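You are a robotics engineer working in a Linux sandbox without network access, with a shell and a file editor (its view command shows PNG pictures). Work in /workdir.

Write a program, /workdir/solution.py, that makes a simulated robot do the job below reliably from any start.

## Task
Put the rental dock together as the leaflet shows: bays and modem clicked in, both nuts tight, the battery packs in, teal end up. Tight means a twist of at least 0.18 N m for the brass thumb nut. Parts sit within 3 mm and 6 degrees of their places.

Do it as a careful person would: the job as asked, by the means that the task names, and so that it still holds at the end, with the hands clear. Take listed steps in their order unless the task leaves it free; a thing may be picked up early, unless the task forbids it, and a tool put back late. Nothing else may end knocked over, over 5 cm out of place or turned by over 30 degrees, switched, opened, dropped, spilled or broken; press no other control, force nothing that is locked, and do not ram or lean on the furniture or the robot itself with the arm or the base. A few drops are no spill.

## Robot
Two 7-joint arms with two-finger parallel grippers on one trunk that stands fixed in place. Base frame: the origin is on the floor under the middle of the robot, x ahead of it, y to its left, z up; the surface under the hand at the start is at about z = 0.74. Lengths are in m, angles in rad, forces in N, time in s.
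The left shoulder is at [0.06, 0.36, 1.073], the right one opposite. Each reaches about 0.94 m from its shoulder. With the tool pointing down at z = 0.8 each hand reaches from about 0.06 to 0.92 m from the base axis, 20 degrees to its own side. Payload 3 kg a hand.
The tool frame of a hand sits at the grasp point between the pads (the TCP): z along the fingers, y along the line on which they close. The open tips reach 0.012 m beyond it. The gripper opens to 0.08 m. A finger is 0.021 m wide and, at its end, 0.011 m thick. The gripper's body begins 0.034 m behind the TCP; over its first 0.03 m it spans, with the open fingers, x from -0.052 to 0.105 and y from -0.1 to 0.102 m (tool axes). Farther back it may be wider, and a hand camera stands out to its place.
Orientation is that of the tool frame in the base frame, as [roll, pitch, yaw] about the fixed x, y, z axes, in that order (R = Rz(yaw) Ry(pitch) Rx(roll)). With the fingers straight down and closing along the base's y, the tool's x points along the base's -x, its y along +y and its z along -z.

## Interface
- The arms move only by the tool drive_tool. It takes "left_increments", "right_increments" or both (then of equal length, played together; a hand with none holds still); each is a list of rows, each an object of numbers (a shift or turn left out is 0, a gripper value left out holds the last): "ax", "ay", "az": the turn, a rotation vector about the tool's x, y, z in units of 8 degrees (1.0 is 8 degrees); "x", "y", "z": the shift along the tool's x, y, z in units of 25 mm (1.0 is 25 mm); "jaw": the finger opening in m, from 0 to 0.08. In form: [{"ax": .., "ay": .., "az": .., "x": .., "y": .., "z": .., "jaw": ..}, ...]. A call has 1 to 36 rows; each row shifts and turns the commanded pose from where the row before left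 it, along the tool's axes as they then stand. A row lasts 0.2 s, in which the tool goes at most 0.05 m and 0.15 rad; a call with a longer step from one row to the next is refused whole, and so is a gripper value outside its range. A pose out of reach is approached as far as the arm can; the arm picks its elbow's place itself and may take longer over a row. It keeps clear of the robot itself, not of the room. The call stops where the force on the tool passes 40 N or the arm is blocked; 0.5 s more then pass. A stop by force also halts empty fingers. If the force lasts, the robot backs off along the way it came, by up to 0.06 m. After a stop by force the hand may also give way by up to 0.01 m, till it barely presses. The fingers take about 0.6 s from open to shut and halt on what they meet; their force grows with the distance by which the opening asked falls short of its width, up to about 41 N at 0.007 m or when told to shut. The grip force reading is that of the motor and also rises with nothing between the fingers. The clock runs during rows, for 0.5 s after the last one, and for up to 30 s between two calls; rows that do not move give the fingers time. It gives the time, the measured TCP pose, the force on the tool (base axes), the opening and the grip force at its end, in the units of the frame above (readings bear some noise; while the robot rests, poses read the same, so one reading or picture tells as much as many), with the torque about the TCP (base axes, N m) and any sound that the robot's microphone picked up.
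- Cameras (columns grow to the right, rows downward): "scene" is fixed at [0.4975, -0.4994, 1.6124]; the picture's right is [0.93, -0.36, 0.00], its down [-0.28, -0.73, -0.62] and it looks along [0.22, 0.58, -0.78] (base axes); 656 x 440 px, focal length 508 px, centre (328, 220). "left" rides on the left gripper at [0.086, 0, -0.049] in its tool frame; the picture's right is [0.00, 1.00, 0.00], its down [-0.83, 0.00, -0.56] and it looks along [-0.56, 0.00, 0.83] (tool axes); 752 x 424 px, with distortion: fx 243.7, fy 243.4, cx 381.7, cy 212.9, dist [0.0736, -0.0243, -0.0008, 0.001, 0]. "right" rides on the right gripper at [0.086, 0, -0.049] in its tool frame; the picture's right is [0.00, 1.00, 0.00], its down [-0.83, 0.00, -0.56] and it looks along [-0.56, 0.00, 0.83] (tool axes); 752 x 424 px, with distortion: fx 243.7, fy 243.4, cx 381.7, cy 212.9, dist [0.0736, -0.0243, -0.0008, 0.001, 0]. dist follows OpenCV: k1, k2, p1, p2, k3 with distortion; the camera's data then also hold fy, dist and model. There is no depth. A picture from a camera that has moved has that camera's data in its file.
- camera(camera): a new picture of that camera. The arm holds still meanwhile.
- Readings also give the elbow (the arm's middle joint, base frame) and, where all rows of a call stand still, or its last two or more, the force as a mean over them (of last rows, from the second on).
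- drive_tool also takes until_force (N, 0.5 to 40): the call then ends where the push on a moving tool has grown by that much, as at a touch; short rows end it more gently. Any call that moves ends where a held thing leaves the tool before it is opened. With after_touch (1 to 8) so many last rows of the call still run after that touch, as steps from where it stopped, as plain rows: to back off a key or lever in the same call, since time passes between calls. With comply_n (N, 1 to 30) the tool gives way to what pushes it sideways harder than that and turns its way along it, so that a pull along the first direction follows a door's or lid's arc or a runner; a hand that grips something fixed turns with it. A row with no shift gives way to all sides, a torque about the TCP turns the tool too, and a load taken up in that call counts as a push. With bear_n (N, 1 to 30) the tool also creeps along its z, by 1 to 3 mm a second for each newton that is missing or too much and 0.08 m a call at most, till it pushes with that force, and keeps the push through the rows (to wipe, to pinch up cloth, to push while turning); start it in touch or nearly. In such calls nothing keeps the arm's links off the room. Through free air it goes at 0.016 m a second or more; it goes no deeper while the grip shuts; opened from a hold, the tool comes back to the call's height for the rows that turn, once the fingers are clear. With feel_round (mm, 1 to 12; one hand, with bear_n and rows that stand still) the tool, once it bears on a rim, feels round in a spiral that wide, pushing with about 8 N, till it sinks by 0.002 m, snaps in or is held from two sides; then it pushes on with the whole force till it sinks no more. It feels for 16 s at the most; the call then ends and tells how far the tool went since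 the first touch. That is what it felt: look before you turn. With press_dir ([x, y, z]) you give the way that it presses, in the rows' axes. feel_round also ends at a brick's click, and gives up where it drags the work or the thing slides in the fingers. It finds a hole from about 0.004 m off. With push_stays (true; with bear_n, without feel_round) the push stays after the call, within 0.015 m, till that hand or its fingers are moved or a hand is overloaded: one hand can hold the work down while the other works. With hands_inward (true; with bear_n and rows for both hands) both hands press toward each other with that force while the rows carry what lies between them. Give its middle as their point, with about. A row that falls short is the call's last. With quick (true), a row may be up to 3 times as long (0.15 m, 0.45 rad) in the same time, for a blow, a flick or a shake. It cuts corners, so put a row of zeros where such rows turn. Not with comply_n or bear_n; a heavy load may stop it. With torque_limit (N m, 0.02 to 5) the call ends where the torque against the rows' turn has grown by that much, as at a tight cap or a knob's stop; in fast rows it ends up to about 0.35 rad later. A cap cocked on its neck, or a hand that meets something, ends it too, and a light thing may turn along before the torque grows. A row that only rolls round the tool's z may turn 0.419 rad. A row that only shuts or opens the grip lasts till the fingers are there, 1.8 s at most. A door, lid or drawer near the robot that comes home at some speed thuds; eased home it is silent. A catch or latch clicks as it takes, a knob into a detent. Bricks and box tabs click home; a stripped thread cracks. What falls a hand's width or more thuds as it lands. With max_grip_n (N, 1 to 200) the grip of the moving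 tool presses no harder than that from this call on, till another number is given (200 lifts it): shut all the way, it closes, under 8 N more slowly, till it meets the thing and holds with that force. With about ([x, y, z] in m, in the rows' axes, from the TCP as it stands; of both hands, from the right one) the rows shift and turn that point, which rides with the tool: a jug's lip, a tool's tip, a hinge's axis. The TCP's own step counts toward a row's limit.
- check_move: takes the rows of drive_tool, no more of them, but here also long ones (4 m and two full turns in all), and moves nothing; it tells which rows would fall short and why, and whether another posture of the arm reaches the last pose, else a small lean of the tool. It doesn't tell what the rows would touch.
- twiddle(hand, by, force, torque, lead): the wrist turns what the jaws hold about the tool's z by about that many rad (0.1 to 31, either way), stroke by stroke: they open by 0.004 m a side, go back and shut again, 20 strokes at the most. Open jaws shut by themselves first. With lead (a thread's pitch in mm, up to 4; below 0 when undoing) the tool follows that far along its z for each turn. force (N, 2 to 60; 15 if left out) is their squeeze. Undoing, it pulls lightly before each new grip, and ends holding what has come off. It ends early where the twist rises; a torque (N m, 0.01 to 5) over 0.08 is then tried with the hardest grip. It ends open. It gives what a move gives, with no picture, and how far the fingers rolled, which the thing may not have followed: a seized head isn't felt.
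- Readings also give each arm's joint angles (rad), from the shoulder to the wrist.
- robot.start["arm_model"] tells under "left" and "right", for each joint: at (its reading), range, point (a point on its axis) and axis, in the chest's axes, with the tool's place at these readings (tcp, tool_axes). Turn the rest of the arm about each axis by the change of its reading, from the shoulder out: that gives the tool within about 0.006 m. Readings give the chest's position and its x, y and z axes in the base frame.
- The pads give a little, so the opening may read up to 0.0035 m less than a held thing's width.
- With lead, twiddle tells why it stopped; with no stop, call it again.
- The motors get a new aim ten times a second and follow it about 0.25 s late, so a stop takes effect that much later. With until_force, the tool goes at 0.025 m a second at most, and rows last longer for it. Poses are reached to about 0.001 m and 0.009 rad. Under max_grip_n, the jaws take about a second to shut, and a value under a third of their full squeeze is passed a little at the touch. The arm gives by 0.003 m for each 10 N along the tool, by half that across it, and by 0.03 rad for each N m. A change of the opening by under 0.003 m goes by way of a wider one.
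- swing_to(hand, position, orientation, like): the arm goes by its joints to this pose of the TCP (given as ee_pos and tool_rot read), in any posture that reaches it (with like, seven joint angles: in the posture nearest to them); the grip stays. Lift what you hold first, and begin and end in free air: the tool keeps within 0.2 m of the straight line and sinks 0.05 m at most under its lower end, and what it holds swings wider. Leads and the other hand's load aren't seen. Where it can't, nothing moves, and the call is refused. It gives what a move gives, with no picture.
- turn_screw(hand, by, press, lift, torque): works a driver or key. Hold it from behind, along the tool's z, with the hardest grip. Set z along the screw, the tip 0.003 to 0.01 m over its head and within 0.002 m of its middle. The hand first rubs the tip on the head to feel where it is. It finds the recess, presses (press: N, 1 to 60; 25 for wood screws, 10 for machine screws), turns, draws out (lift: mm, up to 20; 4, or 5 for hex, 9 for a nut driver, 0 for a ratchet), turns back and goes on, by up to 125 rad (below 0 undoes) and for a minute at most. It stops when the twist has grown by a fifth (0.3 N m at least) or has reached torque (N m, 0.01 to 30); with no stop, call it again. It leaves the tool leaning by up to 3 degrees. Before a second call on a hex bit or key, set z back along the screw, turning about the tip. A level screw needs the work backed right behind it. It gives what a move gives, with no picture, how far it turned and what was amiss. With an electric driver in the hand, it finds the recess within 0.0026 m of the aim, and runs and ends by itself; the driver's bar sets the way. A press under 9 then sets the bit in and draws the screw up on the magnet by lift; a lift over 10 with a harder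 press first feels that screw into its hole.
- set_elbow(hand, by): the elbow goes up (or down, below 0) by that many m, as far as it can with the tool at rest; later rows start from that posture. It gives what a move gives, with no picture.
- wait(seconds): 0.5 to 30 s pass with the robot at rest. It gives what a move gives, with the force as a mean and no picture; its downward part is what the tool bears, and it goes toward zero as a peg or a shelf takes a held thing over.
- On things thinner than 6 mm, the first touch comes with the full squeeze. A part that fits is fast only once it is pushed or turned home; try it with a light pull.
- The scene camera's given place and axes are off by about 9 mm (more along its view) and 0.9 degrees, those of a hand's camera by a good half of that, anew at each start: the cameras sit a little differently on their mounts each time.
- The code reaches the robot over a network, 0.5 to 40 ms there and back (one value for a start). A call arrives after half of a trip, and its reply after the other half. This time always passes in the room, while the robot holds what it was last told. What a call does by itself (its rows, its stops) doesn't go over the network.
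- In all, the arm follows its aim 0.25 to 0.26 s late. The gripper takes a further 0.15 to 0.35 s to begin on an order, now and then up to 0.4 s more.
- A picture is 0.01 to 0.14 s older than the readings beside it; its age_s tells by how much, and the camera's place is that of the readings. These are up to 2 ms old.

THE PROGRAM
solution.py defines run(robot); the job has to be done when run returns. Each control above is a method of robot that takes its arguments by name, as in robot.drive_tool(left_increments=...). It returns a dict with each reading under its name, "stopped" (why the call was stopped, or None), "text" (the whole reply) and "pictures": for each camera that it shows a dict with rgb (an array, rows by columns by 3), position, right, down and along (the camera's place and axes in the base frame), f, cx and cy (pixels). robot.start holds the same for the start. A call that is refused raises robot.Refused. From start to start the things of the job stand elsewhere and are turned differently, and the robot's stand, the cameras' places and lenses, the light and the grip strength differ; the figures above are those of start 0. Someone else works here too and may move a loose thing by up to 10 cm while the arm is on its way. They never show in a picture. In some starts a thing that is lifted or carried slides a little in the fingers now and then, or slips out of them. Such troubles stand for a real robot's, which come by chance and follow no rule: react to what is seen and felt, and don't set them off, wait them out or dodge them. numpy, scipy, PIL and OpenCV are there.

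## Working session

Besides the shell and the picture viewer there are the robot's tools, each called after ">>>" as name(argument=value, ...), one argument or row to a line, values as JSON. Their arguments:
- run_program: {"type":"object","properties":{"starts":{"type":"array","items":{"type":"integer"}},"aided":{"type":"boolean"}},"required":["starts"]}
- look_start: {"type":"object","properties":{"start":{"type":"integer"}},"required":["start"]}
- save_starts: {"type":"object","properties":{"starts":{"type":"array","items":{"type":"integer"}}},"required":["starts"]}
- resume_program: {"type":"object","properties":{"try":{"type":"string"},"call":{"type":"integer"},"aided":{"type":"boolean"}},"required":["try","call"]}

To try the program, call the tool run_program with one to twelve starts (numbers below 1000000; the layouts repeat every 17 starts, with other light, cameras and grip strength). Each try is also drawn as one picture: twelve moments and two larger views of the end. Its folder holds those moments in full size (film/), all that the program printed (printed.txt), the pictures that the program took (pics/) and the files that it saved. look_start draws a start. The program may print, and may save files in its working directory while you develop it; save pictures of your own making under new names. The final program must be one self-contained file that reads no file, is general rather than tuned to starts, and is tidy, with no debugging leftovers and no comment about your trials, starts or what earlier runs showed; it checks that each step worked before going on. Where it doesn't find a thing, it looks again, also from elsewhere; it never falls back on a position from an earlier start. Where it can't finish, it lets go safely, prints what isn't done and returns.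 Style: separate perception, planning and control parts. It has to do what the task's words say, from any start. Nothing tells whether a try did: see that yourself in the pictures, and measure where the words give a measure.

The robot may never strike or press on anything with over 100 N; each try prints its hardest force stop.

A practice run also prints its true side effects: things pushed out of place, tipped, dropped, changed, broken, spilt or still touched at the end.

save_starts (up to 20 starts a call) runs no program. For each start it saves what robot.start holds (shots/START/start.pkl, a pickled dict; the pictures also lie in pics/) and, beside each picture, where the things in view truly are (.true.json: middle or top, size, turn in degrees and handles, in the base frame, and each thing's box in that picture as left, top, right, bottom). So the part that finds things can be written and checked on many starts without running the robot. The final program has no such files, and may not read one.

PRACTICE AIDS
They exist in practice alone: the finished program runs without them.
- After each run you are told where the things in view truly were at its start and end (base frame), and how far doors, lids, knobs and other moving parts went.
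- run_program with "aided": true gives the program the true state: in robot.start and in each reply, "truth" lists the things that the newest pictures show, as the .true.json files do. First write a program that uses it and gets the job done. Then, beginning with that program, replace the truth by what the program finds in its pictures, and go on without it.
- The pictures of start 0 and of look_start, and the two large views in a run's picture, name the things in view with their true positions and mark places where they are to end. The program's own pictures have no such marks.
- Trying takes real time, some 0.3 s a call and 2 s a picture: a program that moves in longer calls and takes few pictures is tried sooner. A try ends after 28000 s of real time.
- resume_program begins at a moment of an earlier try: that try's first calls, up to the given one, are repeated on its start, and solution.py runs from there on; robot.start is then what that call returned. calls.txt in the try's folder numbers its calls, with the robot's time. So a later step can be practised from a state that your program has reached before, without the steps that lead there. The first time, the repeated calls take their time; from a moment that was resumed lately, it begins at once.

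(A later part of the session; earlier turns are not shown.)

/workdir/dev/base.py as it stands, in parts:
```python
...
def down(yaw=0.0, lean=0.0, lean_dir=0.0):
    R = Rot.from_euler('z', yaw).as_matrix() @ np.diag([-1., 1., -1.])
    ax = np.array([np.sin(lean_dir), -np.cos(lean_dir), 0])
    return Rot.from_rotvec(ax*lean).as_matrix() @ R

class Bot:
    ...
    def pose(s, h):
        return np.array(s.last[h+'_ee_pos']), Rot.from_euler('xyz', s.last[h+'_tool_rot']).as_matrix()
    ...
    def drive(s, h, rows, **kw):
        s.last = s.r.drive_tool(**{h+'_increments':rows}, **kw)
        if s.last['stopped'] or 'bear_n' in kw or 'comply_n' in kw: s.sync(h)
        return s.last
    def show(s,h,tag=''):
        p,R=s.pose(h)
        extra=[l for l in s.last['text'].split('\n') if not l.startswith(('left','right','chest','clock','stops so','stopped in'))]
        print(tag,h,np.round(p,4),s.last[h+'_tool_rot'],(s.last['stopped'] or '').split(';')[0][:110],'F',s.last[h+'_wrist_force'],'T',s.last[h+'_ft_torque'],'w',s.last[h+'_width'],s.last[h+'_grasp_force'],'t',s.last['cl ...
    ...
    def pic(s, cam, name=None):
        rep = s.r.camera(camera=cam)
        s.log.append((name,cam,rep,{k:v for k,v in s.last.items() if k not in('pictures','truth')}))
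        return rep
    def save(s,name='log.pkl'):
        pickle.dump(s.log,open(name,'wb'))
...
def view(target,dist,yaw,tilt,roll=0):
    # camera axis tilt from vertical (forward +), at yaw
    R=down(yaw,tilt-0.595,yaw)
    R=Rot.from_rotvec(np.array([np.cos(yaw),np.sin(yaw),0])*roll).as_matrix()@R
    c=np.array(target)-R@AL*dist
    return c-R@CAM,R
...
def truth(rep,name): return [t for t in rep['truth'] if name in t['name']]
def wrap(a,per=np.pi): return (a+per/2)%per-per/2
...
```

>>> run_program(
  starts=[3],
)

```text
start 3: the program ran to its end; ended at 21 s after 86 calls; force stops 0; side effects: none; picture: runs/019_start3/film.png
truly, at the start (base frame, m): dock cover middle [0.82, -0.04, 0.771], turned -90.0 degrees; rent sign middle [0.815, -0.3, 0.803], turned -90.0 degrees; slim battery pack middle [0.625, -0.22, 0.808], turned -90.0 degrees; slim battery pack middle [0.625, -0.275, 0.808], turned -90.0 degrees; slim battery pack middle [0.625, -0.33, 0.808], turned -90.0 degrees; charging bay middle [0.882, 0.176, 0.773], turned -37.0 degrees; charging bay middle [0.545, 0.022, 0.773], turned 177.0 degrees; charging bay middle [0.777, 0.254, 0.773], turned 66.0 degrees; modem plug middle [0.697, 0.339, 0.763], turned -131.0 degrees; brass thumb nut middle [0.609, 0.334, 0.756], turned -17.0 degrees; brass thumb nut middle [0.531, 0.136, 0.756], turned 82.0 degrees; rental dock case middle [0.65, -0.04, 0.783], turned -90.0 degrees; rental dock board middle [0.735, -0.04, 0.758], turned -90.0 degrees
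truly, at the end (base frame, m): dock cover middle [0.82, -0.04, 0.771], turned -90.0 degrees; rent sign middle [0.815, -0.3, 0.803], turned -90.0 degrees; slim battery pack middle [0.625, -0.22, 0.808], turned -90.0 degrees; slim battery pack middle [0.625, -0.275, 0.808], turned -90.0 degrees; slim battery pack middle [0.625, -0.33, 0.808], turned -90.0 degrees; charging bay middle [0.882, 0.176, 0.773], turned -37.0 degrees; charging bay middle [0.545, 0.022, 0.773], turned 177.0 degrees; charging bay middle [0.777, 0.254, 0.773], turned 66.0 degrees; modem plug middle [0.697, 0.339, 0.763], turned -131.0 degrees; brass thumb nut middle [0.609, 0.334, 0.756], turned -17.0 degrees; brass thumb nut middle [0.531, 0.136, 0.756], turned 82.0 degrees; rental dock board middle [0.735, -0.04, 0.758], turned -90.0 degrees; rental dock leaflet middle [1.091, -0.047, 0.873], turned -95.0 degrees; rental dock case middle [0.65, -0.04, 0.783], turned -90.0 degrees; box board middle [1.07, -0.04, 0.584], turned -90.0 degrees
l short: row 3 (row 3: the arm is stretched; short by 0.01 m and 0.0 rad; no clear posture reaches the last pose from here)
 right [ 0.8394 -0.2994  0.9012] [-3.141, 0.005, -1.566]  F [0.3, 0.2, 1.8] T [-0.01, 0.01, -0.01] w 0.0799 0.1 t 7.0 []
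[0.002, 0.983, 0.133, 0.99, -0.113, 1.176, -1.456] (np.float64(0.6944437316083355), np.float64(-1.4990841832662036))
 right [ 0.8498 -0.2999  0.8989] [-3.14, -0.004, -1.578]  F [0.4, 0.5, 0.0] T [0.06, 0.01, 0.01] w 0.0799 0.2 t 7.9 []
[0.014, 1.049, 0.126, 0.876, -0.119, 1.222, -1.447] (np.float64(0.7045874280885537), np.float64(-1.4867389231692594))
 right [ 0.8601 -0.3002  0.9005] [-3.14, -0.004, -1.569]  F [-0.2, -0.8, 0.2] T [0.0, 0.0, 0.0] w 0.0799 0.0 t 8.8 []
[0.026, 1.148, 0.122, 0.691, -0.119, 1.306, -1.464] (np.float64(0.7148909530305633), np.float64(-1.4971083575523398))
 right [ 0.8637 -0.3006  0.8993] [3.14, 0.005, -1.569]  F [-0.2, 0.0, 0.3] T [-0.02, -0.02, -0.01] w 0.0799 0.1 t 9.7 []
[0.035, 1.236, 0.122, 0.532, -0.113, 1.379, -1.477] (np.float64(0.7189237802633917), np.float64(-1.4999187472473352))
 right [ 0.8637 -0.3008  0.8994] [3.14, 0.005, -1.569]  F [-0.5, 0.3, -0.1] T [-0.01, 0.02, -0.01] w 0.0799 0.1 t 10.4 []
[0.035, 1.236, 0.122, 0.532, -0.113, 1.379, -1.477] (np.float64(0.7189139994071766), np.float64(-1.500165567401526))
 right [ 0.8507 -0.0392  0.8201] [3.138, -0.648, 0.003]  F [0.2, -0.1, -0.6] T [-0.02, -0.03, 0.01] w 0.0799 0.1 t 15.9 []
[0.354, 1.141, 0.038, 1.1, -0.742, 0.374, -2.159] (np.float64(0.6785577696840712), np.float64(-2.550929691309136))
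 right [ 0.8695 -0.0383  0.8204] [-3.131, -0.655, -0.003]  F [-0.6, -0.6, 0.3] T [0.01, 0.0, 0.01] w 0.0799 0.0 t 17.4 []
[0.333, 1.229, 0.079, 0.949, -0.703, 0.422, -2.234] (np.float64(0.6947223153286197), np.float64(-2.5652100307904098))
 right [ 0.8803 -0.0404  0.8199] [3.137, -0.646, -0.001]  F [0.5, -0.2, -0.6] T [0.01, 0.02, -0.01] w 0.0799 0.0 t 18.3 []
[0.33, 1.295, 0.103, 0.826, -0.674, 0.489, -2.295] (np.float64(0.7050491952380251), np.float64(-2.569341786119241))
 right [ 0.8896 -0.0404  0.8191] [3.14, -0.653, -0.003]  F [0.0, -0.8, 0.3] T [0.0, 0.0, 0.01] w 0.0799 0.2 t 19.8 []
[0.33, 1.374, 0.12, 0.691, -0.648, 0.531, -2.347] (np.float64(0.7130006661188276), np.float64(-2.5712703895745874))
 right [ 0.8953 -0.0399  0.8209] [-3.141, -0.653, 0.005]  F [0.6, -0.2, 0.4] T [0.0, 0.03, 0.01] w 0.0799 0.0 t 20.5 []
[0.335, 1.459, 0.145, 0.536, -0.611, 0.59, -2.424] (np.float64(0.717689281312462), np.float64(-2.5889406968206874))
```

```bash
cd /workdir && cat $(ls -d runs/*|tail -1)/printed.txt | cut -c1-900 | head -14
```

```text
{'stopped': None, 'text': 'right hand would fall short: row 2 (row 2: the arm is stretched; short by 0.102 m and 0.0 rad; no clear posture reaches the last pose from here; it does with the tool turned by [0.0, -0.524, 0.0] rad about the base axes)', 'right hand would fall short': 'row 2 (row 2: the arm is stretched; short by 0.102 m and 0.0 rad; no clear posture reaches the last pose from here; it does with the tool turned by [0.0, -0.524, 0.0] rad about the base axes)', 'pictures': {}} 0.3703591823577881
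{'stopped': None, 'text': 'every row is in reach', 'every row is in reach': '', 'pictures': {}} 0.08900141716003418
{'stopped': None, 'text': 'every row is in reach', 'every row is in reach': '', 'pictures': {}} 0.08233809471130371
sign 0.8068 [ 0.7189 -1.5008] right hand would fall short: row 2 (row 2: the arm is stretched; short by 0.004 m and 0.017 rad; another posture of the arm reaches the last pose)
vert 0.8053 [0.7224 0.4   ] right hand would fall short: row 3 (row 3: the arm is stretched; short by 0.02 m and 0.0 rad; no clear posture reaches the last pose from here; it doe
lean20 0.8632 [ 0.7211 -0.    ] right hand would fall short: row 3 (row 3: the arm is stretched; short by 0.01 m and 0.0 rad; no clear posture reaches the last pose from here)
lean20az 0.8588 [0.7212 0.4799] right hand would fall short: row 3 (row 3: the arm is stretched; short by 0.01 m and 0.0 rad; no clear posture reaches the last pose from here)
lean35az 0.8855 [0.7217 0.5693] right hand would fall short: row 3 (row 3: the arm is stretched; short by 0.01 m and 0.0 rad; no clear posture reaches the last pose from here)
flip35 0.8855 [ 0.7217 -2.5723] right hand would fall short: row 3 (row 3: the arm is stretched; short by 0.009 m and 0.0 rad; no clear posture reaches the last pose from here)
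flip45 0.8973 [ 0.7225 -2.4096] right hand would fall short: row 3 (row 3: the arm is stretched; short by 0.011 m and 0.0 rad; no clear posture reaches the last pose from here)
flip45r 0.9003 [ 0.7223 -3.1416] right hand would fall short: row 3 (row 3: the arm is stretched; short by 0.009 m and 0.0 rad; no clear posture reaches the last pose from here)
az45 0.8573 [ 0.7203 -1.013 ] right hand would fall short: row 3 (row 3: the arm is stretched; short by 0.006 m and 0.0 rad; no clear posture reaches the last pose from here)
az-45 0.8588 [0.7217 1.0127] right hand would fall short: row 3 (row 3: the arm is stretched; short by 0.01 m and 0.0 rad; no clear posture reaches the last pose from here)
 right [ 0.8394 -0.2994  0.9012] [-3.141, 0.005, -1.566]  F [0.3, 0.2, 1.8] T [-0.01, 0.01, -0.01] w 0.0799 0.1 t 7.0 []
```

```bash
cd /workdir && cat > dev/e18.py <<'EOF'
def wristdist(h,p,R):
    sh=np.array([0.06,0.36 if h=='left' else -0.36,1.073])
    z=R[:,2]; d=p-0.207*z-sh; a=d@z; e=d-a*z; n=np.linalg.norm(e); e/=n
    return np.hypot(a,n-0.088)
def yawof(R):
    z=R[:,2]; ax=np.cross([0,0,-1.],z); s=np.linalg.norm(ax); rv=ax/max(s,1e-9)*np.arctan2(s,-z[2])
    F=Rot.from_rotvec(-rv).as_matrix()@R
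    return np.arctan2(-F[1,0],-F[0,0]),rv
def go(b,h,p,R):
    p0,R0=b.pose(h); sh=np.array([0.06,0.36 if h=='left' else -0.36])
    def un(p,R):
        y,rv=yawof(R); c=np.arctan2(*(p[:2]-sh)[::-1])+(-0.785 if h=='left' else 0.785)
        return c+wrap(y-c,2*np.pi),rv
    (y0,r0),(y1,r1)=un(p0,R0),un(p,R)
    n=int(max(1,np.ceil(np.linalg.norm(p-p0)/0.045),np.ceil((abs(y1-y0)+np.linalg.norm(r1-r0))/0.145)))
    rows=[];pp,RR=p0,R0
    for i in range(1,n+1):
        t=i/n; p1=p0+(p-p0)*t; R1=Rot.from_rotvec(r0+(r1-r0)*t).as_matrix()@down(y0+(y1-y0)*t)
        d=RR.T@(p1-pp)/0.025; a=Rot.from_matrix(RR.T@R1).as_rotvec()/np.radians(8)
        rows.append({k:float(v) for k,v in zip(('x','y','z','ax','ay','az'),np.r_[d,a])}); pp,RR=p1,R1
    for i in range(0,n,36): b.drive(h,rows[i:i+36])
    if b.last['stopped'] or np.linalg.norm(b.pose(h)[0]-p)>0.004: b.show(h,'PROBLEM')
def look(b,h,target,dist,yaw,tilt,name):
    sh=np.array([0.06,0.36 if h=='left' else -0.36,0])
    to=(sh-target)*[1,1,0]; to/=np.linalg.norm(to)
    for k in np.arange(0,0.2,0.01):
        p,R=view(target+to*k,dist,yaw,tilt)
        if wristdist(h,p,R)<0.70: break
    p[2]=max(p[2],0.925)
    go(b,h,p,R); b.pic(h,name)
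def run(robot):
    b=Bot(robot)
    C=np.array(truth(robot.start,'case')[0]['centre']); C[2]=0.78
    b.log.append(('start',None,robot.start,{k:v for k,v in b.last.items() if k not in('pictures','truth')}))
    go(b,'right',np.array([0.38,-0.5,1.08]),down())
    for h,s in (('left',1),('right',-1)):
        go(b,h,np.array([0.66,0.2*s,1.05]),down(0,-0.25)); b.pic(h,'over')
        if h=='left':
            look(b,h,C+[0.03,0.28,0],0.27,0.6,0.45,'zone'); 
        else:
            look(b,h,C+[0.07,-0.25,0.03],0.25,-0.5,0.5,'zone'); 
        for yaw,tilt in ((0.7,0.3),(0,0.75),(-0.9,0.2),(-1.6,0.65),(-2.6,0.45)):
            look(b,h,C+0.03*np.array([np.cos(s*yaw),np.sin(s*yaw),0]),0.23,s*yaw,tilt,'ring')
        look(b,h,C+([0.08,0.30,0] if h=='left' else [0.2,0,0]),0.25,-1.3*s,0.5,'zone')
        go(b,h,np.array([0.55,0.35*s,1.05]),down(0)); go(b,h,np.array([0.38,0.5*s,1.08]),down())
    b.pic('scene')
    b.save()
EOF
cat dev/base.py dev/e18.py > solution.py
```

```text
(no output)
```

>>> run_program(
  starts=[0,2,4,5,8,11,18,20,23,26,27,29],
  aided=true,
)

```text
start 0: the program ran to its end; ended at 47 s after 38 calls; force stops 0; side effects: none; picture: runs/020_start0/film.png
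truly, at the start (base frame, m): dock cover middle [0.82, 0.06, 0.771], turned -90.0 degrees; rent sign middle [0.815, -0.2, 0.803], turned -90.0 degrees; slim battery pack middle [0.625, -0.12, 0.808], turned -90.0 degrees; slim battery pack middle [0.625, -0.175, 0.808], turned -90.0 degrees; slim battery pack middle [0.625, -0.23, 0.808], turned -90.0 degrees; charging bay middle [0.607, 0.225, 0.773], turned -66.0 degrees; charging bay middle [0.794, 0.343, 0.773], turned -175.0 degrees; charging bay middle [0.594, 0.43, 0.773], turned 150.0 degrees; modem plug middle [0.556, -0.028, 0.763], turned 30.0 degrees; brass thumb nut middle [0.88, 0.21, 0.756], turned -152.0 degrees; brass thumb nut middle [0.752, 0.389, 0.756], turned 79.0 degrees; rental dock case middle [0.65, 0.06, 0.783], turned -90.0 degrees; rental dock board middle [0.735, 0.06, 0.758], turned -90.0 degrees
truly, at the end (base frame, m): dock cover middle [0.82, 0.06, 0.771], turned -90.0 degrees; rent sign middle [0.815, -0.2, 0.803], turned -90.0 degrees; slim battery pack middle [0.625, -0.12, 0.808], turned -90.0 degrees; slim battery pack middle [0.625, -0.175, 0.808], turned -90.0 degrees; slim battery pack middle [0.625, -0.23, 0.808], turned -90.0 degrees; charging bay middle [0.607, 0.225, 0.773], turned -66.0 degrees; charging bay middle [0.794, 0.343, 0.773], turned -175.0 degrees; charging bay middle [0.594, 0.43, 0.773], turned 150.0 degrees; modem plug middle [0.556, -0.028, 0.763], turned 30.0 degrees; brass thumb nut middle [0.88, 0.21, 0.756], turned -152.0 degrees; brass thumb nut middle [0.752, 0.389, 0.756], turned 79.0 degrees

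start 2: the program ran to its end; ended at 46 s after 38 calls; force stops 0; side effects: none; picture: runs/020_start2/film.png
truly, at the start (base frame, m): dock cover middle [0.884, -0.18, 0.77], turned 101.0 degrees; rent sign middle [0.865, -0.35, 0.803], turned -90.0 degrees; slim battery pack middle [0.675, -0.27, 0.808], turned -90.0 degrees; slim battery pack middle [0.675, -0.325, 0.808], turned -90.0 degrees; slim battery pack middle [0.675, -0.38, 0.808], turned -90.0 degrees; charging bay middle [0.651, 0.261, 0.773], turned -172.0 degrees; charging bay middle [0.765, 0.274, 0.773], turned -152.0 degrees; charging bay middle [0.897, 0.122, 0.773], turned 13.0 degrees; modem plug middle [0.594, 0.04, 0.763], turned 161.0 degrees; brass thumb nut middle [0.772, 0.058, 0.756], turned 165.0 degrees; brass thumb nut middle [0.705, 0.313, 0.752], turned -5.0 degrees; rental dock case middle [0.7, -0.09, 0.783], turned -90.0 degrees; rental dock board middle [0.785, -0.09, 0.758], turned -90.0 degrees
truly, at the end (base frame, m): dock cover middle [0.884, -0.18, 0.77], turned 101.0 degrees; rent sign middle [0.865, -0.35, 0.803], turned -90.0 degrees; slim battery pack middle [0.675, -0.27, 0.808], turned -90.0 degrees; slim battery pack middle [0.675, -0.325, 0.808], turned -90.0 degrees; slim battery pack middle [0.675, -0.38, 0.808], turned -90.0 degrees; charging bay middle [0.651, 0.261, 0.773], turned -172.0 degrees; charging bay middle [0.765, 0.274, 0.773], turned -152.0 degrees; charging bay middle [0.897, 0.122, 0.773], turned 13.0 degrees; modem plug middle [0.594, 0.04, 0.763], turned 161.0 degrees; brass thumb nut middle [0.772, 0.058, 0.756], turned 165.0 degrees; brass thumb nut middle [0.705, 0.313, 0.752], turned -5.0 degrees

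start 4: the program ran to its end; ended at 49 s after 38 calls; force stops 0; side effects: none; picture: runs/020_start4/film.png
truly, at the start (base frame, m): dock cover middle [0.849, 0.022, 0.769], turned -102.0 degrees; rent sign middle [0.815, -0.35, 0.803], turned -90.0 degrees; slim battery pack middle [0.625, -0.27, 0.808], turned -90.0 degrees; slim battery pack middle [0.625, -0.325, 0.808], turned -90.0 degrees; slim battery pack middle [0.625, -0.38, 0.808], turned -90.0 degrees; charging bay middle [0.8, 0.205, 0.773], turned 141.0 degrees; charging bay middle [0.703, 0.276, 0.773], turned 38.0 degrees; charging bay middle [0.556, 0.14, 0.773], turned -46.0 degrees; modem plug middle [0.638, 0.258, 0.763], turned 6.0 degrees; brass thumb nut middle [0.632, 0.111, 0.756], turned -159.0 degrees; brass thumb nut middle [0.539, 0.068, 0.756], turned -51.0 degrees; rental dock case middle [0.65, -0.09, 0.783], turned -90.0 degrees; rental dock board middle [0.735, -0.09, 0.758], turned -90.0 degrees
truly, at the end (base frame, m): dock cover middle [0.849, 0.022, 0.769], turned -102.0 degrees; rent sign middle [0.815, -0.35, 0.803], turned -90.0 degrees; slim battery pack middle [0.625, -0.27, 0.808], turned -90.0 degrees; slim battery pack middle [0.625, -0.325, 0.808], turned -90.0 degrees; slim battery pack middle [0.625, -0.38, 0.808], turned -90.0 degrees; charging bay middle [0.8, 0.205, 0.773], turned 141.0 degrees; charging bay middle [0.703, 0.276, 0.773], turned 38.0 degrees; charging bay middle [0.556, 0.14, 0.773], turned -46.0 degrees; modem plug middle [0.638, 0.258, 0.763], turned 6.0 degrees; brass thumb nut middle [0.632, 0.111, 0.756], turned -159.0 degrees; brass thumb nut middle [0.539, 0.068, 0.756], turned -51.0 degrees
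PROBLEM right [ 0.3789 -0.4967  1.0757] [-3.141, 0.0, 3.141]  F [-0.1, -1.1, 0.6] T [-0.01, -0.01, -0.03] w 0.0799 0.1 t 2.8 []
PROBLEM left [0.386  0.501  1.0778] [-3.138, 0.004, 3.138]  F [0.3, 0.0, -0.4] T [-0.01, -0.03, 0.02] w 0.0802 0.0 t 25.5 []
PROBLEM right [ 0.6596 -0.203   1.0558] [3.14, -0.25, 3.142]  F [-0.5, 0.7, -0.1] T [0.0, 0.01, -0.03] w 0.0799 0.1 t 28.8 []
PROBLEM right [ 0.6701 -0.1071  0.9303] [-3.14, -0.293, 2.437]  F [0.2, 0.1, 0.0] T [0.02, 0.0, 0.03] w 0.0799 0.0 t 32.6 []
PROBLEM right [ 0.6205 -0.0925  0.9227] [3.137, 0.152, -3.141]  F [0.6, -0.2, -0.6] T [0.03, 0.02, 0.01] w 0.0799 0.1 t 34.8 []
PROBLEM right [ 0.5468 -0.3508  1.0447] [3.138, 0.005, -3.141]  F [1.2, 0.3, 0.1] T [-0.02, 0.01, 0.02] w 0.0799 0.0 t 47.4 []
PROBLEM right [ 0.3812 -0.4999  1.0845] [3.134, 0.002, 3.14]  F [0.7, -0.9, -0.2] T [-0.01, 0.02, 0.03] w 0.0799 0.0 t 49.1 []

start 5: the program ran to its end; ended at 48 s after 38 calls; force stops 0; side effects: none; picture: runs/020_start5/film.png
truly, at the start (base frame, m): dock cover middle [0.87, -0.04, 0.771], turned -90.0 degrees; rent sign middle [0.865, -0.3, 0.803], turned -90.0 degrees; slim battery pack middle [0.675, -0.22, 0.808], turned -90.0 degrees; slim battery pack middle [0.675, -0.275, 0.808], turned -90.0 degrees; slim battery pack middle [0.675, -0.33, 0.808], turned -90.0 degrees; charging bay middle [0.904, 0.171, 0.773], turned -118.0 degrees; charging bay middle [0.635, 0.328, 0.773], turned 129.0 degrees; charging bay middle [0.615, 0.165, 0.773], turned 19.0 degrees; modem plug middle [0.713, 0.124, 0.763], turned -56.0 degrees; brass thumb nut middle [0.824, 0.316, 0.756], turned -53.0 degrees; brass thumb nut middle [0.751, 0.294, 0.756], turned -41.0 degrees; rental dock case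 middle [0.7, -0.04, 0.783], turned -90.0 degrees; rental dock board middle [0.785, -0.04, 0.758], turned -90.0 degrees
truly, at the end (base frame, m): dock cover middle [0.87, -0.04, 0.771], turned -90.0 degrees; rent sign middle [0.865, -0.3, 0.803], turned -90.0 degrees; slim battery pack middle [0.675, -0.22, 0.808], turned -90.0 degrees; slim battery pack middle [0.675, -0.275, 0.808], turned -90.0 degrees; slim battery pack middle [0.675, -0.33, 0.808], turned -90.0 degrees; charging bay middle [0.904, 0.171, 0.773], turned -118.0 degrees; charging bay middle [0.635, 0.328, 0.773], turned 129.0 degrees; charging bay middle [0.615, 0.165, 0.773], turned 19.0 degrees; modem plug middle [0.713, 0.124, 0.763], turned -56.0 degrees; brass thumb nut middle [0.824, 0.316, 0.756], turned -53.0 degrees; brass thumb nut middle [0.751, 0.294, 0.756], turned -41.0 degrees
PROBLEM left [0.7013 0.2145 0.9638] [-3.14, -0.15, -2.543]  F [-0.1, 0.6, -0.5] T [0.01, 0.01, 0.01] w 0.0798 0.2 t 5.9 []
PROBLEM left [0.5554 0.348  1.0495] [3.135, 0.004, 3.14]  F [-0.3, 0.7, 0.4] T [0.0, -0.04, -0.01] w 0.0798 0.1 t 23.6 []
PROBLEM right [ 0.6582 -0.2036  1.0446] [3.141, -0.246, 3.141]  F [0.2, -0.5, -1.1] T [-0.02, 0.0, -0.03] w 0.0799 0.0 t 28.6 []
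PROBLEM right [ 0.738  -0.2707  0.9758] [-3.138, -0.098, 2.644]  F [-0.2, -0.8, 0.0] T [0.04, -0.02, 0.03] w 0.0799 0.0 t 30.8 []

start 8: the program ran to its end; ended at 46 s after 38 calls; force stops 0; side effects: none; picture: runs/020_start8/film.png
truly, at the start (base frame, m): dock cover middle [0.846, -0.153, 0.771], turned -104.0 degrees; rent sign middle [0.815, -0.4, 0.803], turned -90.0 degrees; slim battery pack middle [0.625, -0.32, 0.808], turned -90.0 degrees; slim battery pack middle [0.625, -0.375, 0.808], turned -90.0 degrees; slim battery pack middle [0.625, -0.43, 0.808], turned -90.0 degrees; charging bay middle [0.658, 0.229, 0.773], turned -157.0 degrees; charging bay middle [0.558, 0.087, 0.773], turned 100.0 degrees; charging bay middle [0.623, 0.155, 0.773], turned -93.0 degrees; modem plug middle [0.532, -0.066, 0.763], turned 157.0 degrees; brass thumb nut middle [0.583, 0.208, 0.756], turned 131.0 degrees; brass thumb nut middle [0.55, 0.146, 0.756], turned 157.0 degrees; rental dock case middle [0.65, -0.14, 0.783], turned -90.0 degrees; rental dock board middle [0.735, -0.14, 0.758], turned -90.0 degrees
truly, at the end (base frame, m): dock cover middle [0.846, -0.153, 0.771], turned -104.0 degrees; rent sign middle [0.815, -0.4, 0.803], turned -90.0 degrees; slim battery pack middle [0.625, -0.32, 0.808], turned -90.0 degrees; slim battery pack middle [0.625, -0.375, 0.808], turned -90.0 degrees; slim battery pack middle [0.625, -0.43, 0.808], turned -90.0 degrees; charging bay middle [0.658, 0.229, 0.773], turned -157.0 degrees; charging bay middle [0.558, 0.087, 0.773], turned 100.0 degrees; charging bay middle [0.623, 0.155, 0.773], turned -93.0 degrees; modem plug middle [0.532, -0.066, 0.763], turned 157.0 degrees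; brass thumb nut middle [0.583, 0.208, 0.756], turned 131.0 degrees; brass thumb nut middle [0.55, 0.146, 0.756], turned 157.0 degrees
PROBLEM left [ 0.6199 -0.1394  0.9223] [-3.138, 0.157, 3.138]  F [0.3, 0.0, -0.4] T [-0.03, 0.02, -0.02] w 0.0797 0.1 t 8.5 []

start 11: the program ran to its end; ended at 46 s after 38 calls; force stops 0; side effects: none; picture: runs/020_start11/film.png
truly, at the start (base frame, m): dock cover middle [0.833, 0.007, 0.771], turned 81.0 degrees; rent sign middle [0.815, -0.3, 0.803], turned -90.0 degrees; slim battery pack middle [0.625, -0.22, 0.808], turned -90.0 degrees; slim battery pack middle [0.625, -0.275, 0.808], turned -90.0 degrees; slim battery pack middle [0.625, -0.33, 0.808], turned -90.0 degrees; charging bay middle [0.806, 0.227, 0.773], turned -170.0 degrees; charging bay middle [0.737, 0.278, 0.773], turned -65.0 degrees; charging bay middle [0.664, 0.202, 0.773], turned 106.0 degrees; modem plug middle [0.542, 0.226, 0.763], turned -100.0 degrees; brass thumb nut middle [0.53, 0.168, 0.756], turned 170.0 degrees; brass thumb nut middle [0.684, 0.351, 0.751], turned 15.0 degrees; rental dock case middle [0.65, -0.04, 0.783], turned -90.0 degrees; rental dock board middle [0.735, -0.04, 0.758], turned -90.0 degrees
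truly, at the end (base frame, m): dock cover middle [0.833, 0.007, 0.771], turned 81.0 degrees; rent sign middle [0.815, -0.3, 0.803], turned -90.0 degrees; slim battery pack middle [0.625, -0.22, 0.808], turned -90.0 degrees; slim battery pack middle [0.625, -0.275, 0.808], turned -90.0 degrees; slim battery pack middle [0.625, -0.33, 0.808], turned -90.0 degrees; charging bay middle [0.806, 0.227, 0.773], turned -170.0 degrees; charging bay middle [0.737, 0.278, 0.773], turned -65.0 degrees; charging bay middle [0.664, 0.202, 0.773], turned 106.0 degrees; modem plug middle [0.542, 0.226, 0.763], turned -100.0 degrees; brass thumb nut middle [0.53, 0.168, 0.756], turned 170.0 degrees; brass thumb nut middle [0.684, 0.351, 0.751], turned 15.0 degrees

start 18: the program ran to its end; ended at 47 s after 38 calls; force stops 0; side effects: none; picture: runs/020_start18/film.png
truly, at the start (base frame, m): dock cover middle [0.8, -0.126, 0.771], turned 92.0 degrees; rent sign middle [0.815, -0.3, 0.803], turned -90.0 degrees; slim battery pack middle [0.625, -0.22, 0.808], turned -90.0 degrees; slim battery pack middle [0.625, -0.275, 0.808], turned -90.0 degrees; slim battery pack middle [0.625, -0.33, 0.808], turned -90.0 degrees; charging bay middle [0.865, 0.219, 0.773], turned -5.0 degrees; charging bay middle [0.789, 0.298, 0.773], turned -119.0 degrees; charging bay middle [0.6, 0.323, 0.773], turned -59.0 degrees; modem plug middle [0.818, 0.246, 0.763], turned 159.0 degrees; brass thumb nut middle [0.851, 0.15, 0.756], turned -14.0 degrees; brass thumb nut middle [0.714, 0.112, 0.756], turned 164.0 degrees; rental dock case middle [0.65, -0.04, 0.783], turned -90.0 degrees; rental dock board middle [0.735, -0.04, 0.758], turned -90.0 degrees
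truly, at the end (base frame, m): dock cover middle [0.8, -0.126, 0.771], turned 92.0 degrees; rent sign middle [0.815, -0.3, 0.803], turned -90.0 degrees; slim battery pack middle [0.625, -0.22, 0.808], turned -90.0 degrees; slim battery pack middle [0.625, -0.275, 0.808], turned -90.0 degrees; slim battery pack middle [0.625, -0.33, 0.808], turned -90.0 degrees; charging bay middle [0.865, 0.219, 0.773], turned -5.0 degrees; charging bay middle [0.789, 0.298, 0.773], turned -119.0 degrees; charging bay middle [0.6, 0.323, 0.773], turned -59.0 degrees; modem plug middle [0.818, 0.246, 0.763], turned 159.0 degrees; brass thumb nut middle [0.851, 0.15, 0.756], turned -14.0 degrees; brass thumb nut middle [0.714, 0.112, 0.756], turned 164.0 degrees

start 20: the program ran to its end; ended at 48 s after 38 calls; force stops 0; side effects: none; picture: runs/020_start20/film.png
truly, at the start (base frame, m): dock cover middle [0.82, -0.04, 0.771], turned -90.0 degrees; rent sign middle [0.815, -0.3, 0.803], turned -90.0 degrees; slim battery pack middle [0.625, -0.22, 0.808], turned -90.0 degrees; slim battery pack middle [0.625, -0.275, 0.808], turned -90.0 degrees; slim battery pack middle [0.625, -0.33, 0.808], turned -90.0 degrees; charging bay middle [0.882, 0.176, 0.773], turned -37.0 degrees; charging bay middle [0.545, 0.022, 0.773], turned 177.0 degrees; charging bay middle [0.777, 0.254, 0.773], turned 66.0 degrees; modem plug middle [0.697, 0.339, 0.763], turned -131.0 degrees; brass thumb nut middle [0.609, 0.334, 0.756], turned -17.0 degrees; brass thumb nut middle [0.531, 0.136, 0.756], turned 82.0 degrees; rental dock case middle [0.65, -0.04, 0.783], turned -90.0 degrees; rental dock board middle [0.735, -0.04, 0.758], turned -90.0 degrees
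truly, at the end (base frame, m): dock cover middle [0.82, -0.04, 0.771], turned -90.0 degrees; rent sign middle [0.815, -0.3, 0.803], turned -90.0 degrees; slim battery pack middle [0.625, -0.22, 0.808], turned -90.0 degrees; slim battery pack middle [0.625, -0.275, 0.808], turned -90.0 degrees; slim battery pack middle [0.625, -0.33, 0.808], turned -90.0 degrees; charging bay middle [0.882, 0.176, 0.773], turned -37.0 degrees; charging bay middle [0.545, 0.022, 0.773], turned 177.0 degrees; charging bay middle [0.777, 0.254, 0.773], turned 66.0 degrees; modem plug middle [0.697, 0.339, 0.763], turned -131.0 degrees; brass thumb nut middle [0.609, 0.334, 0.756], turned -17.0 degrees; brass thumb nut middle [0.531, 0.136, 0.756], turned 82.0 degrees
PROBLEM right [ 0.3771 -0.4973  1.0822] [3.138, 0.004, -3.139]  F [-0.2, -0.6, 0.3] T [0.03, 0.02, 0.0] w 0.08 0.0 t 2.4 []
PROBLEM right [ 0.6641 -0.1999  1.049 ] [-3.138, -0.253, 3.141]  F [-0.4, 0.2, 0.2] T [0.0, -0.02, 0.03] w 0.08 0.1 t 27.7 []

start 23: the program ran to its end; ended at 49 s after 38 calls; force stops 0; side effects: none; picture: runs/020_start23/film.png
truly, at the start (base frame, m): dock cover middle [0.836, -0.021, 0.771], turned 112.0 degrees; rent sign middle [0.815, -0.3, 0.803], turned -90.0 degrees; slim battery pack middle [0.625, -0.22, 0.808], turned -90.0 degrees; slim battery pack middle [0.625, -0.275, 0.808], turned -90.0 degrees; slim battery pack middle [0.625, -0.33, 0.808], turned -90.0 degrees; charging bay middle [0.552, 0.299, 0.773], turned -104.0 degrees; charging bay middle [0.798, 0.242, 0.773], turned 110.0 degrees; charging bay middle [0.646, 0.127, 0.773], turned -126.0 degrees; modem plug middle [0.582, 0.217, 0.763], turned 84.0 degrees; brass thumb nut middle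 [0.853, 0.157, 0.756], turned 165.0 degrees; brass thumb nut middle [0.655, 0.296, 0.756], turned -129.0 degrees; rental dock case middle [0.65, -0.04, 0.783], turned -90.0 degrees; rental dock board middle [0.735, -0.04, 0.758], turned -90.0 degrees
truly, at the end (base frame, m): dock cover middle [0.836, -0.021, 0.771], turned 112.0 degrees; rent sign middle [0.815, -0.3, 0.803], turned -90.0 degrees; slim battery pack middle [0.625, -0.22, 0.808], turned -90.0 degrees; slim battery pack middle [0.625, -0.275, 0.808], turned -90.0 degrees; slim battery pack middle [0.625, -0.33, 0.808], turned -90.0 degrees; charging bay middle [0.552, 0.299, 0.773], turned -104.0 degrees; charging bay middle [0.798, 0.242, 0.773], turned 110.0 degrees; charging bay middle [0.646, 0.127, 0.773], turned -126.0 degrees; modem plug middle [0.582, 0.217, 0.763], turned 84.0 degrees; brass thumb nut middle [0.853, 0.157, 0.756], turned 165.0 degrees; brass thumb nut middle [0.655, 0.296, 0.756], turned -129.0 degrees
PROBLEM left [0.7157 0.2979 0.9414] [-3.135, -0.092, 1.845]  F [0.2, 0.1, 0.5] T [0.04, -0.01, -0.04] w 0.08 0.0 t 21.1 []

start 26: the program ran to its end; ended at 51 s after 38 calls; force stops 0; side effects: none; picture: runs/020_start26/film.png
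truly, at the start (base frame, m): dock cover middle [0.82, -0.04, 0.771], turned -90.0 degrees; rent sign middle [0.815, -0.3, 0.803], turned -90.0 degrees; slim battery pack middle [0.625, -0.22, 0.808], turned -90.0 degrees; slim battery pack middle [0.625, -0.275, 0.808], turned -90.0 degrees; slim battery pack middle [0.625, -0.33, 0.808], turned -90.0 degrees; charging bay middle [0.527, 0.191, 0.773], turned 5.0 degrees; charging bay middle [0.542, -0.052, 0.773], turned 150.0 degrees; charging bay middle [0.859, 0.206, 0.773], turned 88.0 degrees; modem plug middle [0.576, 0.303, 0.763], turned 96.0 degrees; brass thumb nut middle [0.692, 0.266, 0.756], turned -166.0 degrees; brass thumb nut middle [0.755, 0.15, 0.756], turned 8.0 degrees; rental dock case middle [0.65, -0.04, 0.783], turned -90.0 degrees; rental dock board middle [0.735, -0.04, 0.758], turned -90.0 degrees
truly, at the end (base frame, m): dock cover middle [0.82, -0.04, 0.771], turned -90.0 degrees; rent sign middle [0.815, -0.3, 0.803], turned -90.0 degrees; slim battery pack middle [0.625, -0.22, 0.808], turned -90.0 degrees; slim battery pack middle [0.625, -0.275, 0.808], turned -90.0 degrees; slim battery pack middle [0.625, -0.33, 0.808], turned -90.0 degrees; charging bay middle [0.527, 0.191, 0.773], turned 5.0 degrees; charging bay middle [0.542, -0.052, 0.773], turned 150.0 degrees; charging bay middle [0.859, 0.206, 0.773], turned 88.0 degrees; modem plug middle [0.576, 0.303, 0.763], turned 96.0 degrees; brass thumb nut middle [0.692, 0.266, 0.756], turned -166.0 degrees; brass thumb nut middle [0.755, 0.15, 0.756], turned 8.0 degrees

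start 27: the program ran to its end; ended at 48 s after 38 calls; force stops 0; side effects: none; picture: runs/020_start27/film.png
truly, at the start (base frame, m): dock cover middle [0.82, 0.06, 0.771], turned -90.0 degrees; rent sign middle [0.815, -0.2, 0.803], turned -90.0 degrees; slim battery pack middle [0.625, -0.12, 0.808], turned -90.0 degrees; slim battery pack middle [0.625, -0.175, 0.808], turned -90.0 degrees; slim battery pack middle [0.625, -0.23, 0.808], turned -90.0 degrees; charging bay middle [0.568, 0.277, 0.773], turned -3.0 degrees; charging bay middle [0.669, 0.301, 0.773], turned 88.0 degrees; charging bay middle [0.818, 0.364, 0.773], turned -161.0 degrees; modem plug middle [0.607, 0.272, 0.763], turned -60.0 degrees; brass thumb nut middle [0.9, 0.206, 0.756], turned 166.0 degrees; brass thumb nut middle [0.529, 0.192, 0.756], turned 85.0 degrees; rental dock case middle [0.65, 0.06, 0.783], turned -90.0 degrees; rental dock board middle [0.735, 0.06, 0.758], turned -90.0 degrees
truly, at the end (base frame, m): dock cover middle [0.82, 0.06, 0.771], turned -90.0 degrees; rent sign middle [0.815, -0.2, 0.803], turned -90.0 degrees; slim battery pack middle [0.625, -0.12, 0.808], turned -90.0 degrees; slim battery pack middle [0.625, -0.175, 0.808], turned -90.0 degrees; slim battery pack middle [0.625, -0.23, 0.808], turned -90.0 degrees; charging bay middle [0.568, 0.277, 0.773], turned -3.0 degrees; charging bay middle [0.669, 0.301, 0.773], turned 88.0 degrees; charging bay middle [0.818, 0.364, 0.773], turned -161.0 degrees; modem plug middle [0.607, 0.272, 0.763], turned -60.0 degrees; brass thumb nut middle [0.9, 0.206, 0.756], turned 166.0 degrees; brass thumb nut middle [0.529, 0.192, 0.756], turned 85.0 degrees

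start 29: the program ran to its end; ended at 47 s after 38 calls; force stops 0; side effects: none; picture: runs/020_start29/film.png
truly, at the start (base frame, m): dock cover middle [0.876, -0.026, 0.771], turned 71.0 degrees; rent sign middle [0.865, -0.3, 0.803], turned -90.0 degrees; slim battery pack middle [0.675, -0.22, 0.808], turned -90.0 degrees; slim battery pack middle [0.675, -0.275, 0.808], turned -90.0 degrees; slim battery pack middle [0.675, -0.33, 0.808], turned -90.0 degrees; charging bay middle [0.669, 0.319, 0.773], turned 36.0 degrees; charging bay middle [0.587, 0.069, 0.773], turned -168.0 degrees; charging bay middle [0.833, 0.262, 0.773], turned -178.0 degrees; modem plug middle [0.587, -0.048, 0.763], turned 39.0 degrees; brass thumb nut middle [0.678, 0.219, 0.756], turned 69.0 degrees; brass thumb nut middle [0.585, 0.165, 0.756], turned -33.0 degrees; rental dock case middle [0.7, -0.04, 0.783], turned -90.0 degrees
truly, at the end (base frame, m): dock cover middle [0.876, -0.026, 0.771], turned 71.0 degrees; rent sign middle [0.865, -0.3, 0.803], turned -90.0 degrees; slim battery pack middle [0.675, -0.22, 0.808], turned -90.0 degrees; slim battery pack middle [0.675, -0.275, 0.808], turned -90.0 degrees; slim battery pack middle [0.675, -0.33, 0.808], turned -90.0 degrees; charging bay middle [0.669, 0.319, 0.773], turned 36.0 degrees; charging bay middle [0.587, 0.069, 0.773], turned -168.0 degrees; charging bay middle [0.833, 0.262, 0.773], turned -178.0 degrees; modem plug middle [0.587, -0.048, 0.763], turned 39.0 degrees; brass thumb nut middle [0.678, 0.219, 0.756], turned 69.0 degrees; brass thumb nut middle [0.585, 0.165, 0.756], turned -33.0 degrees
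```

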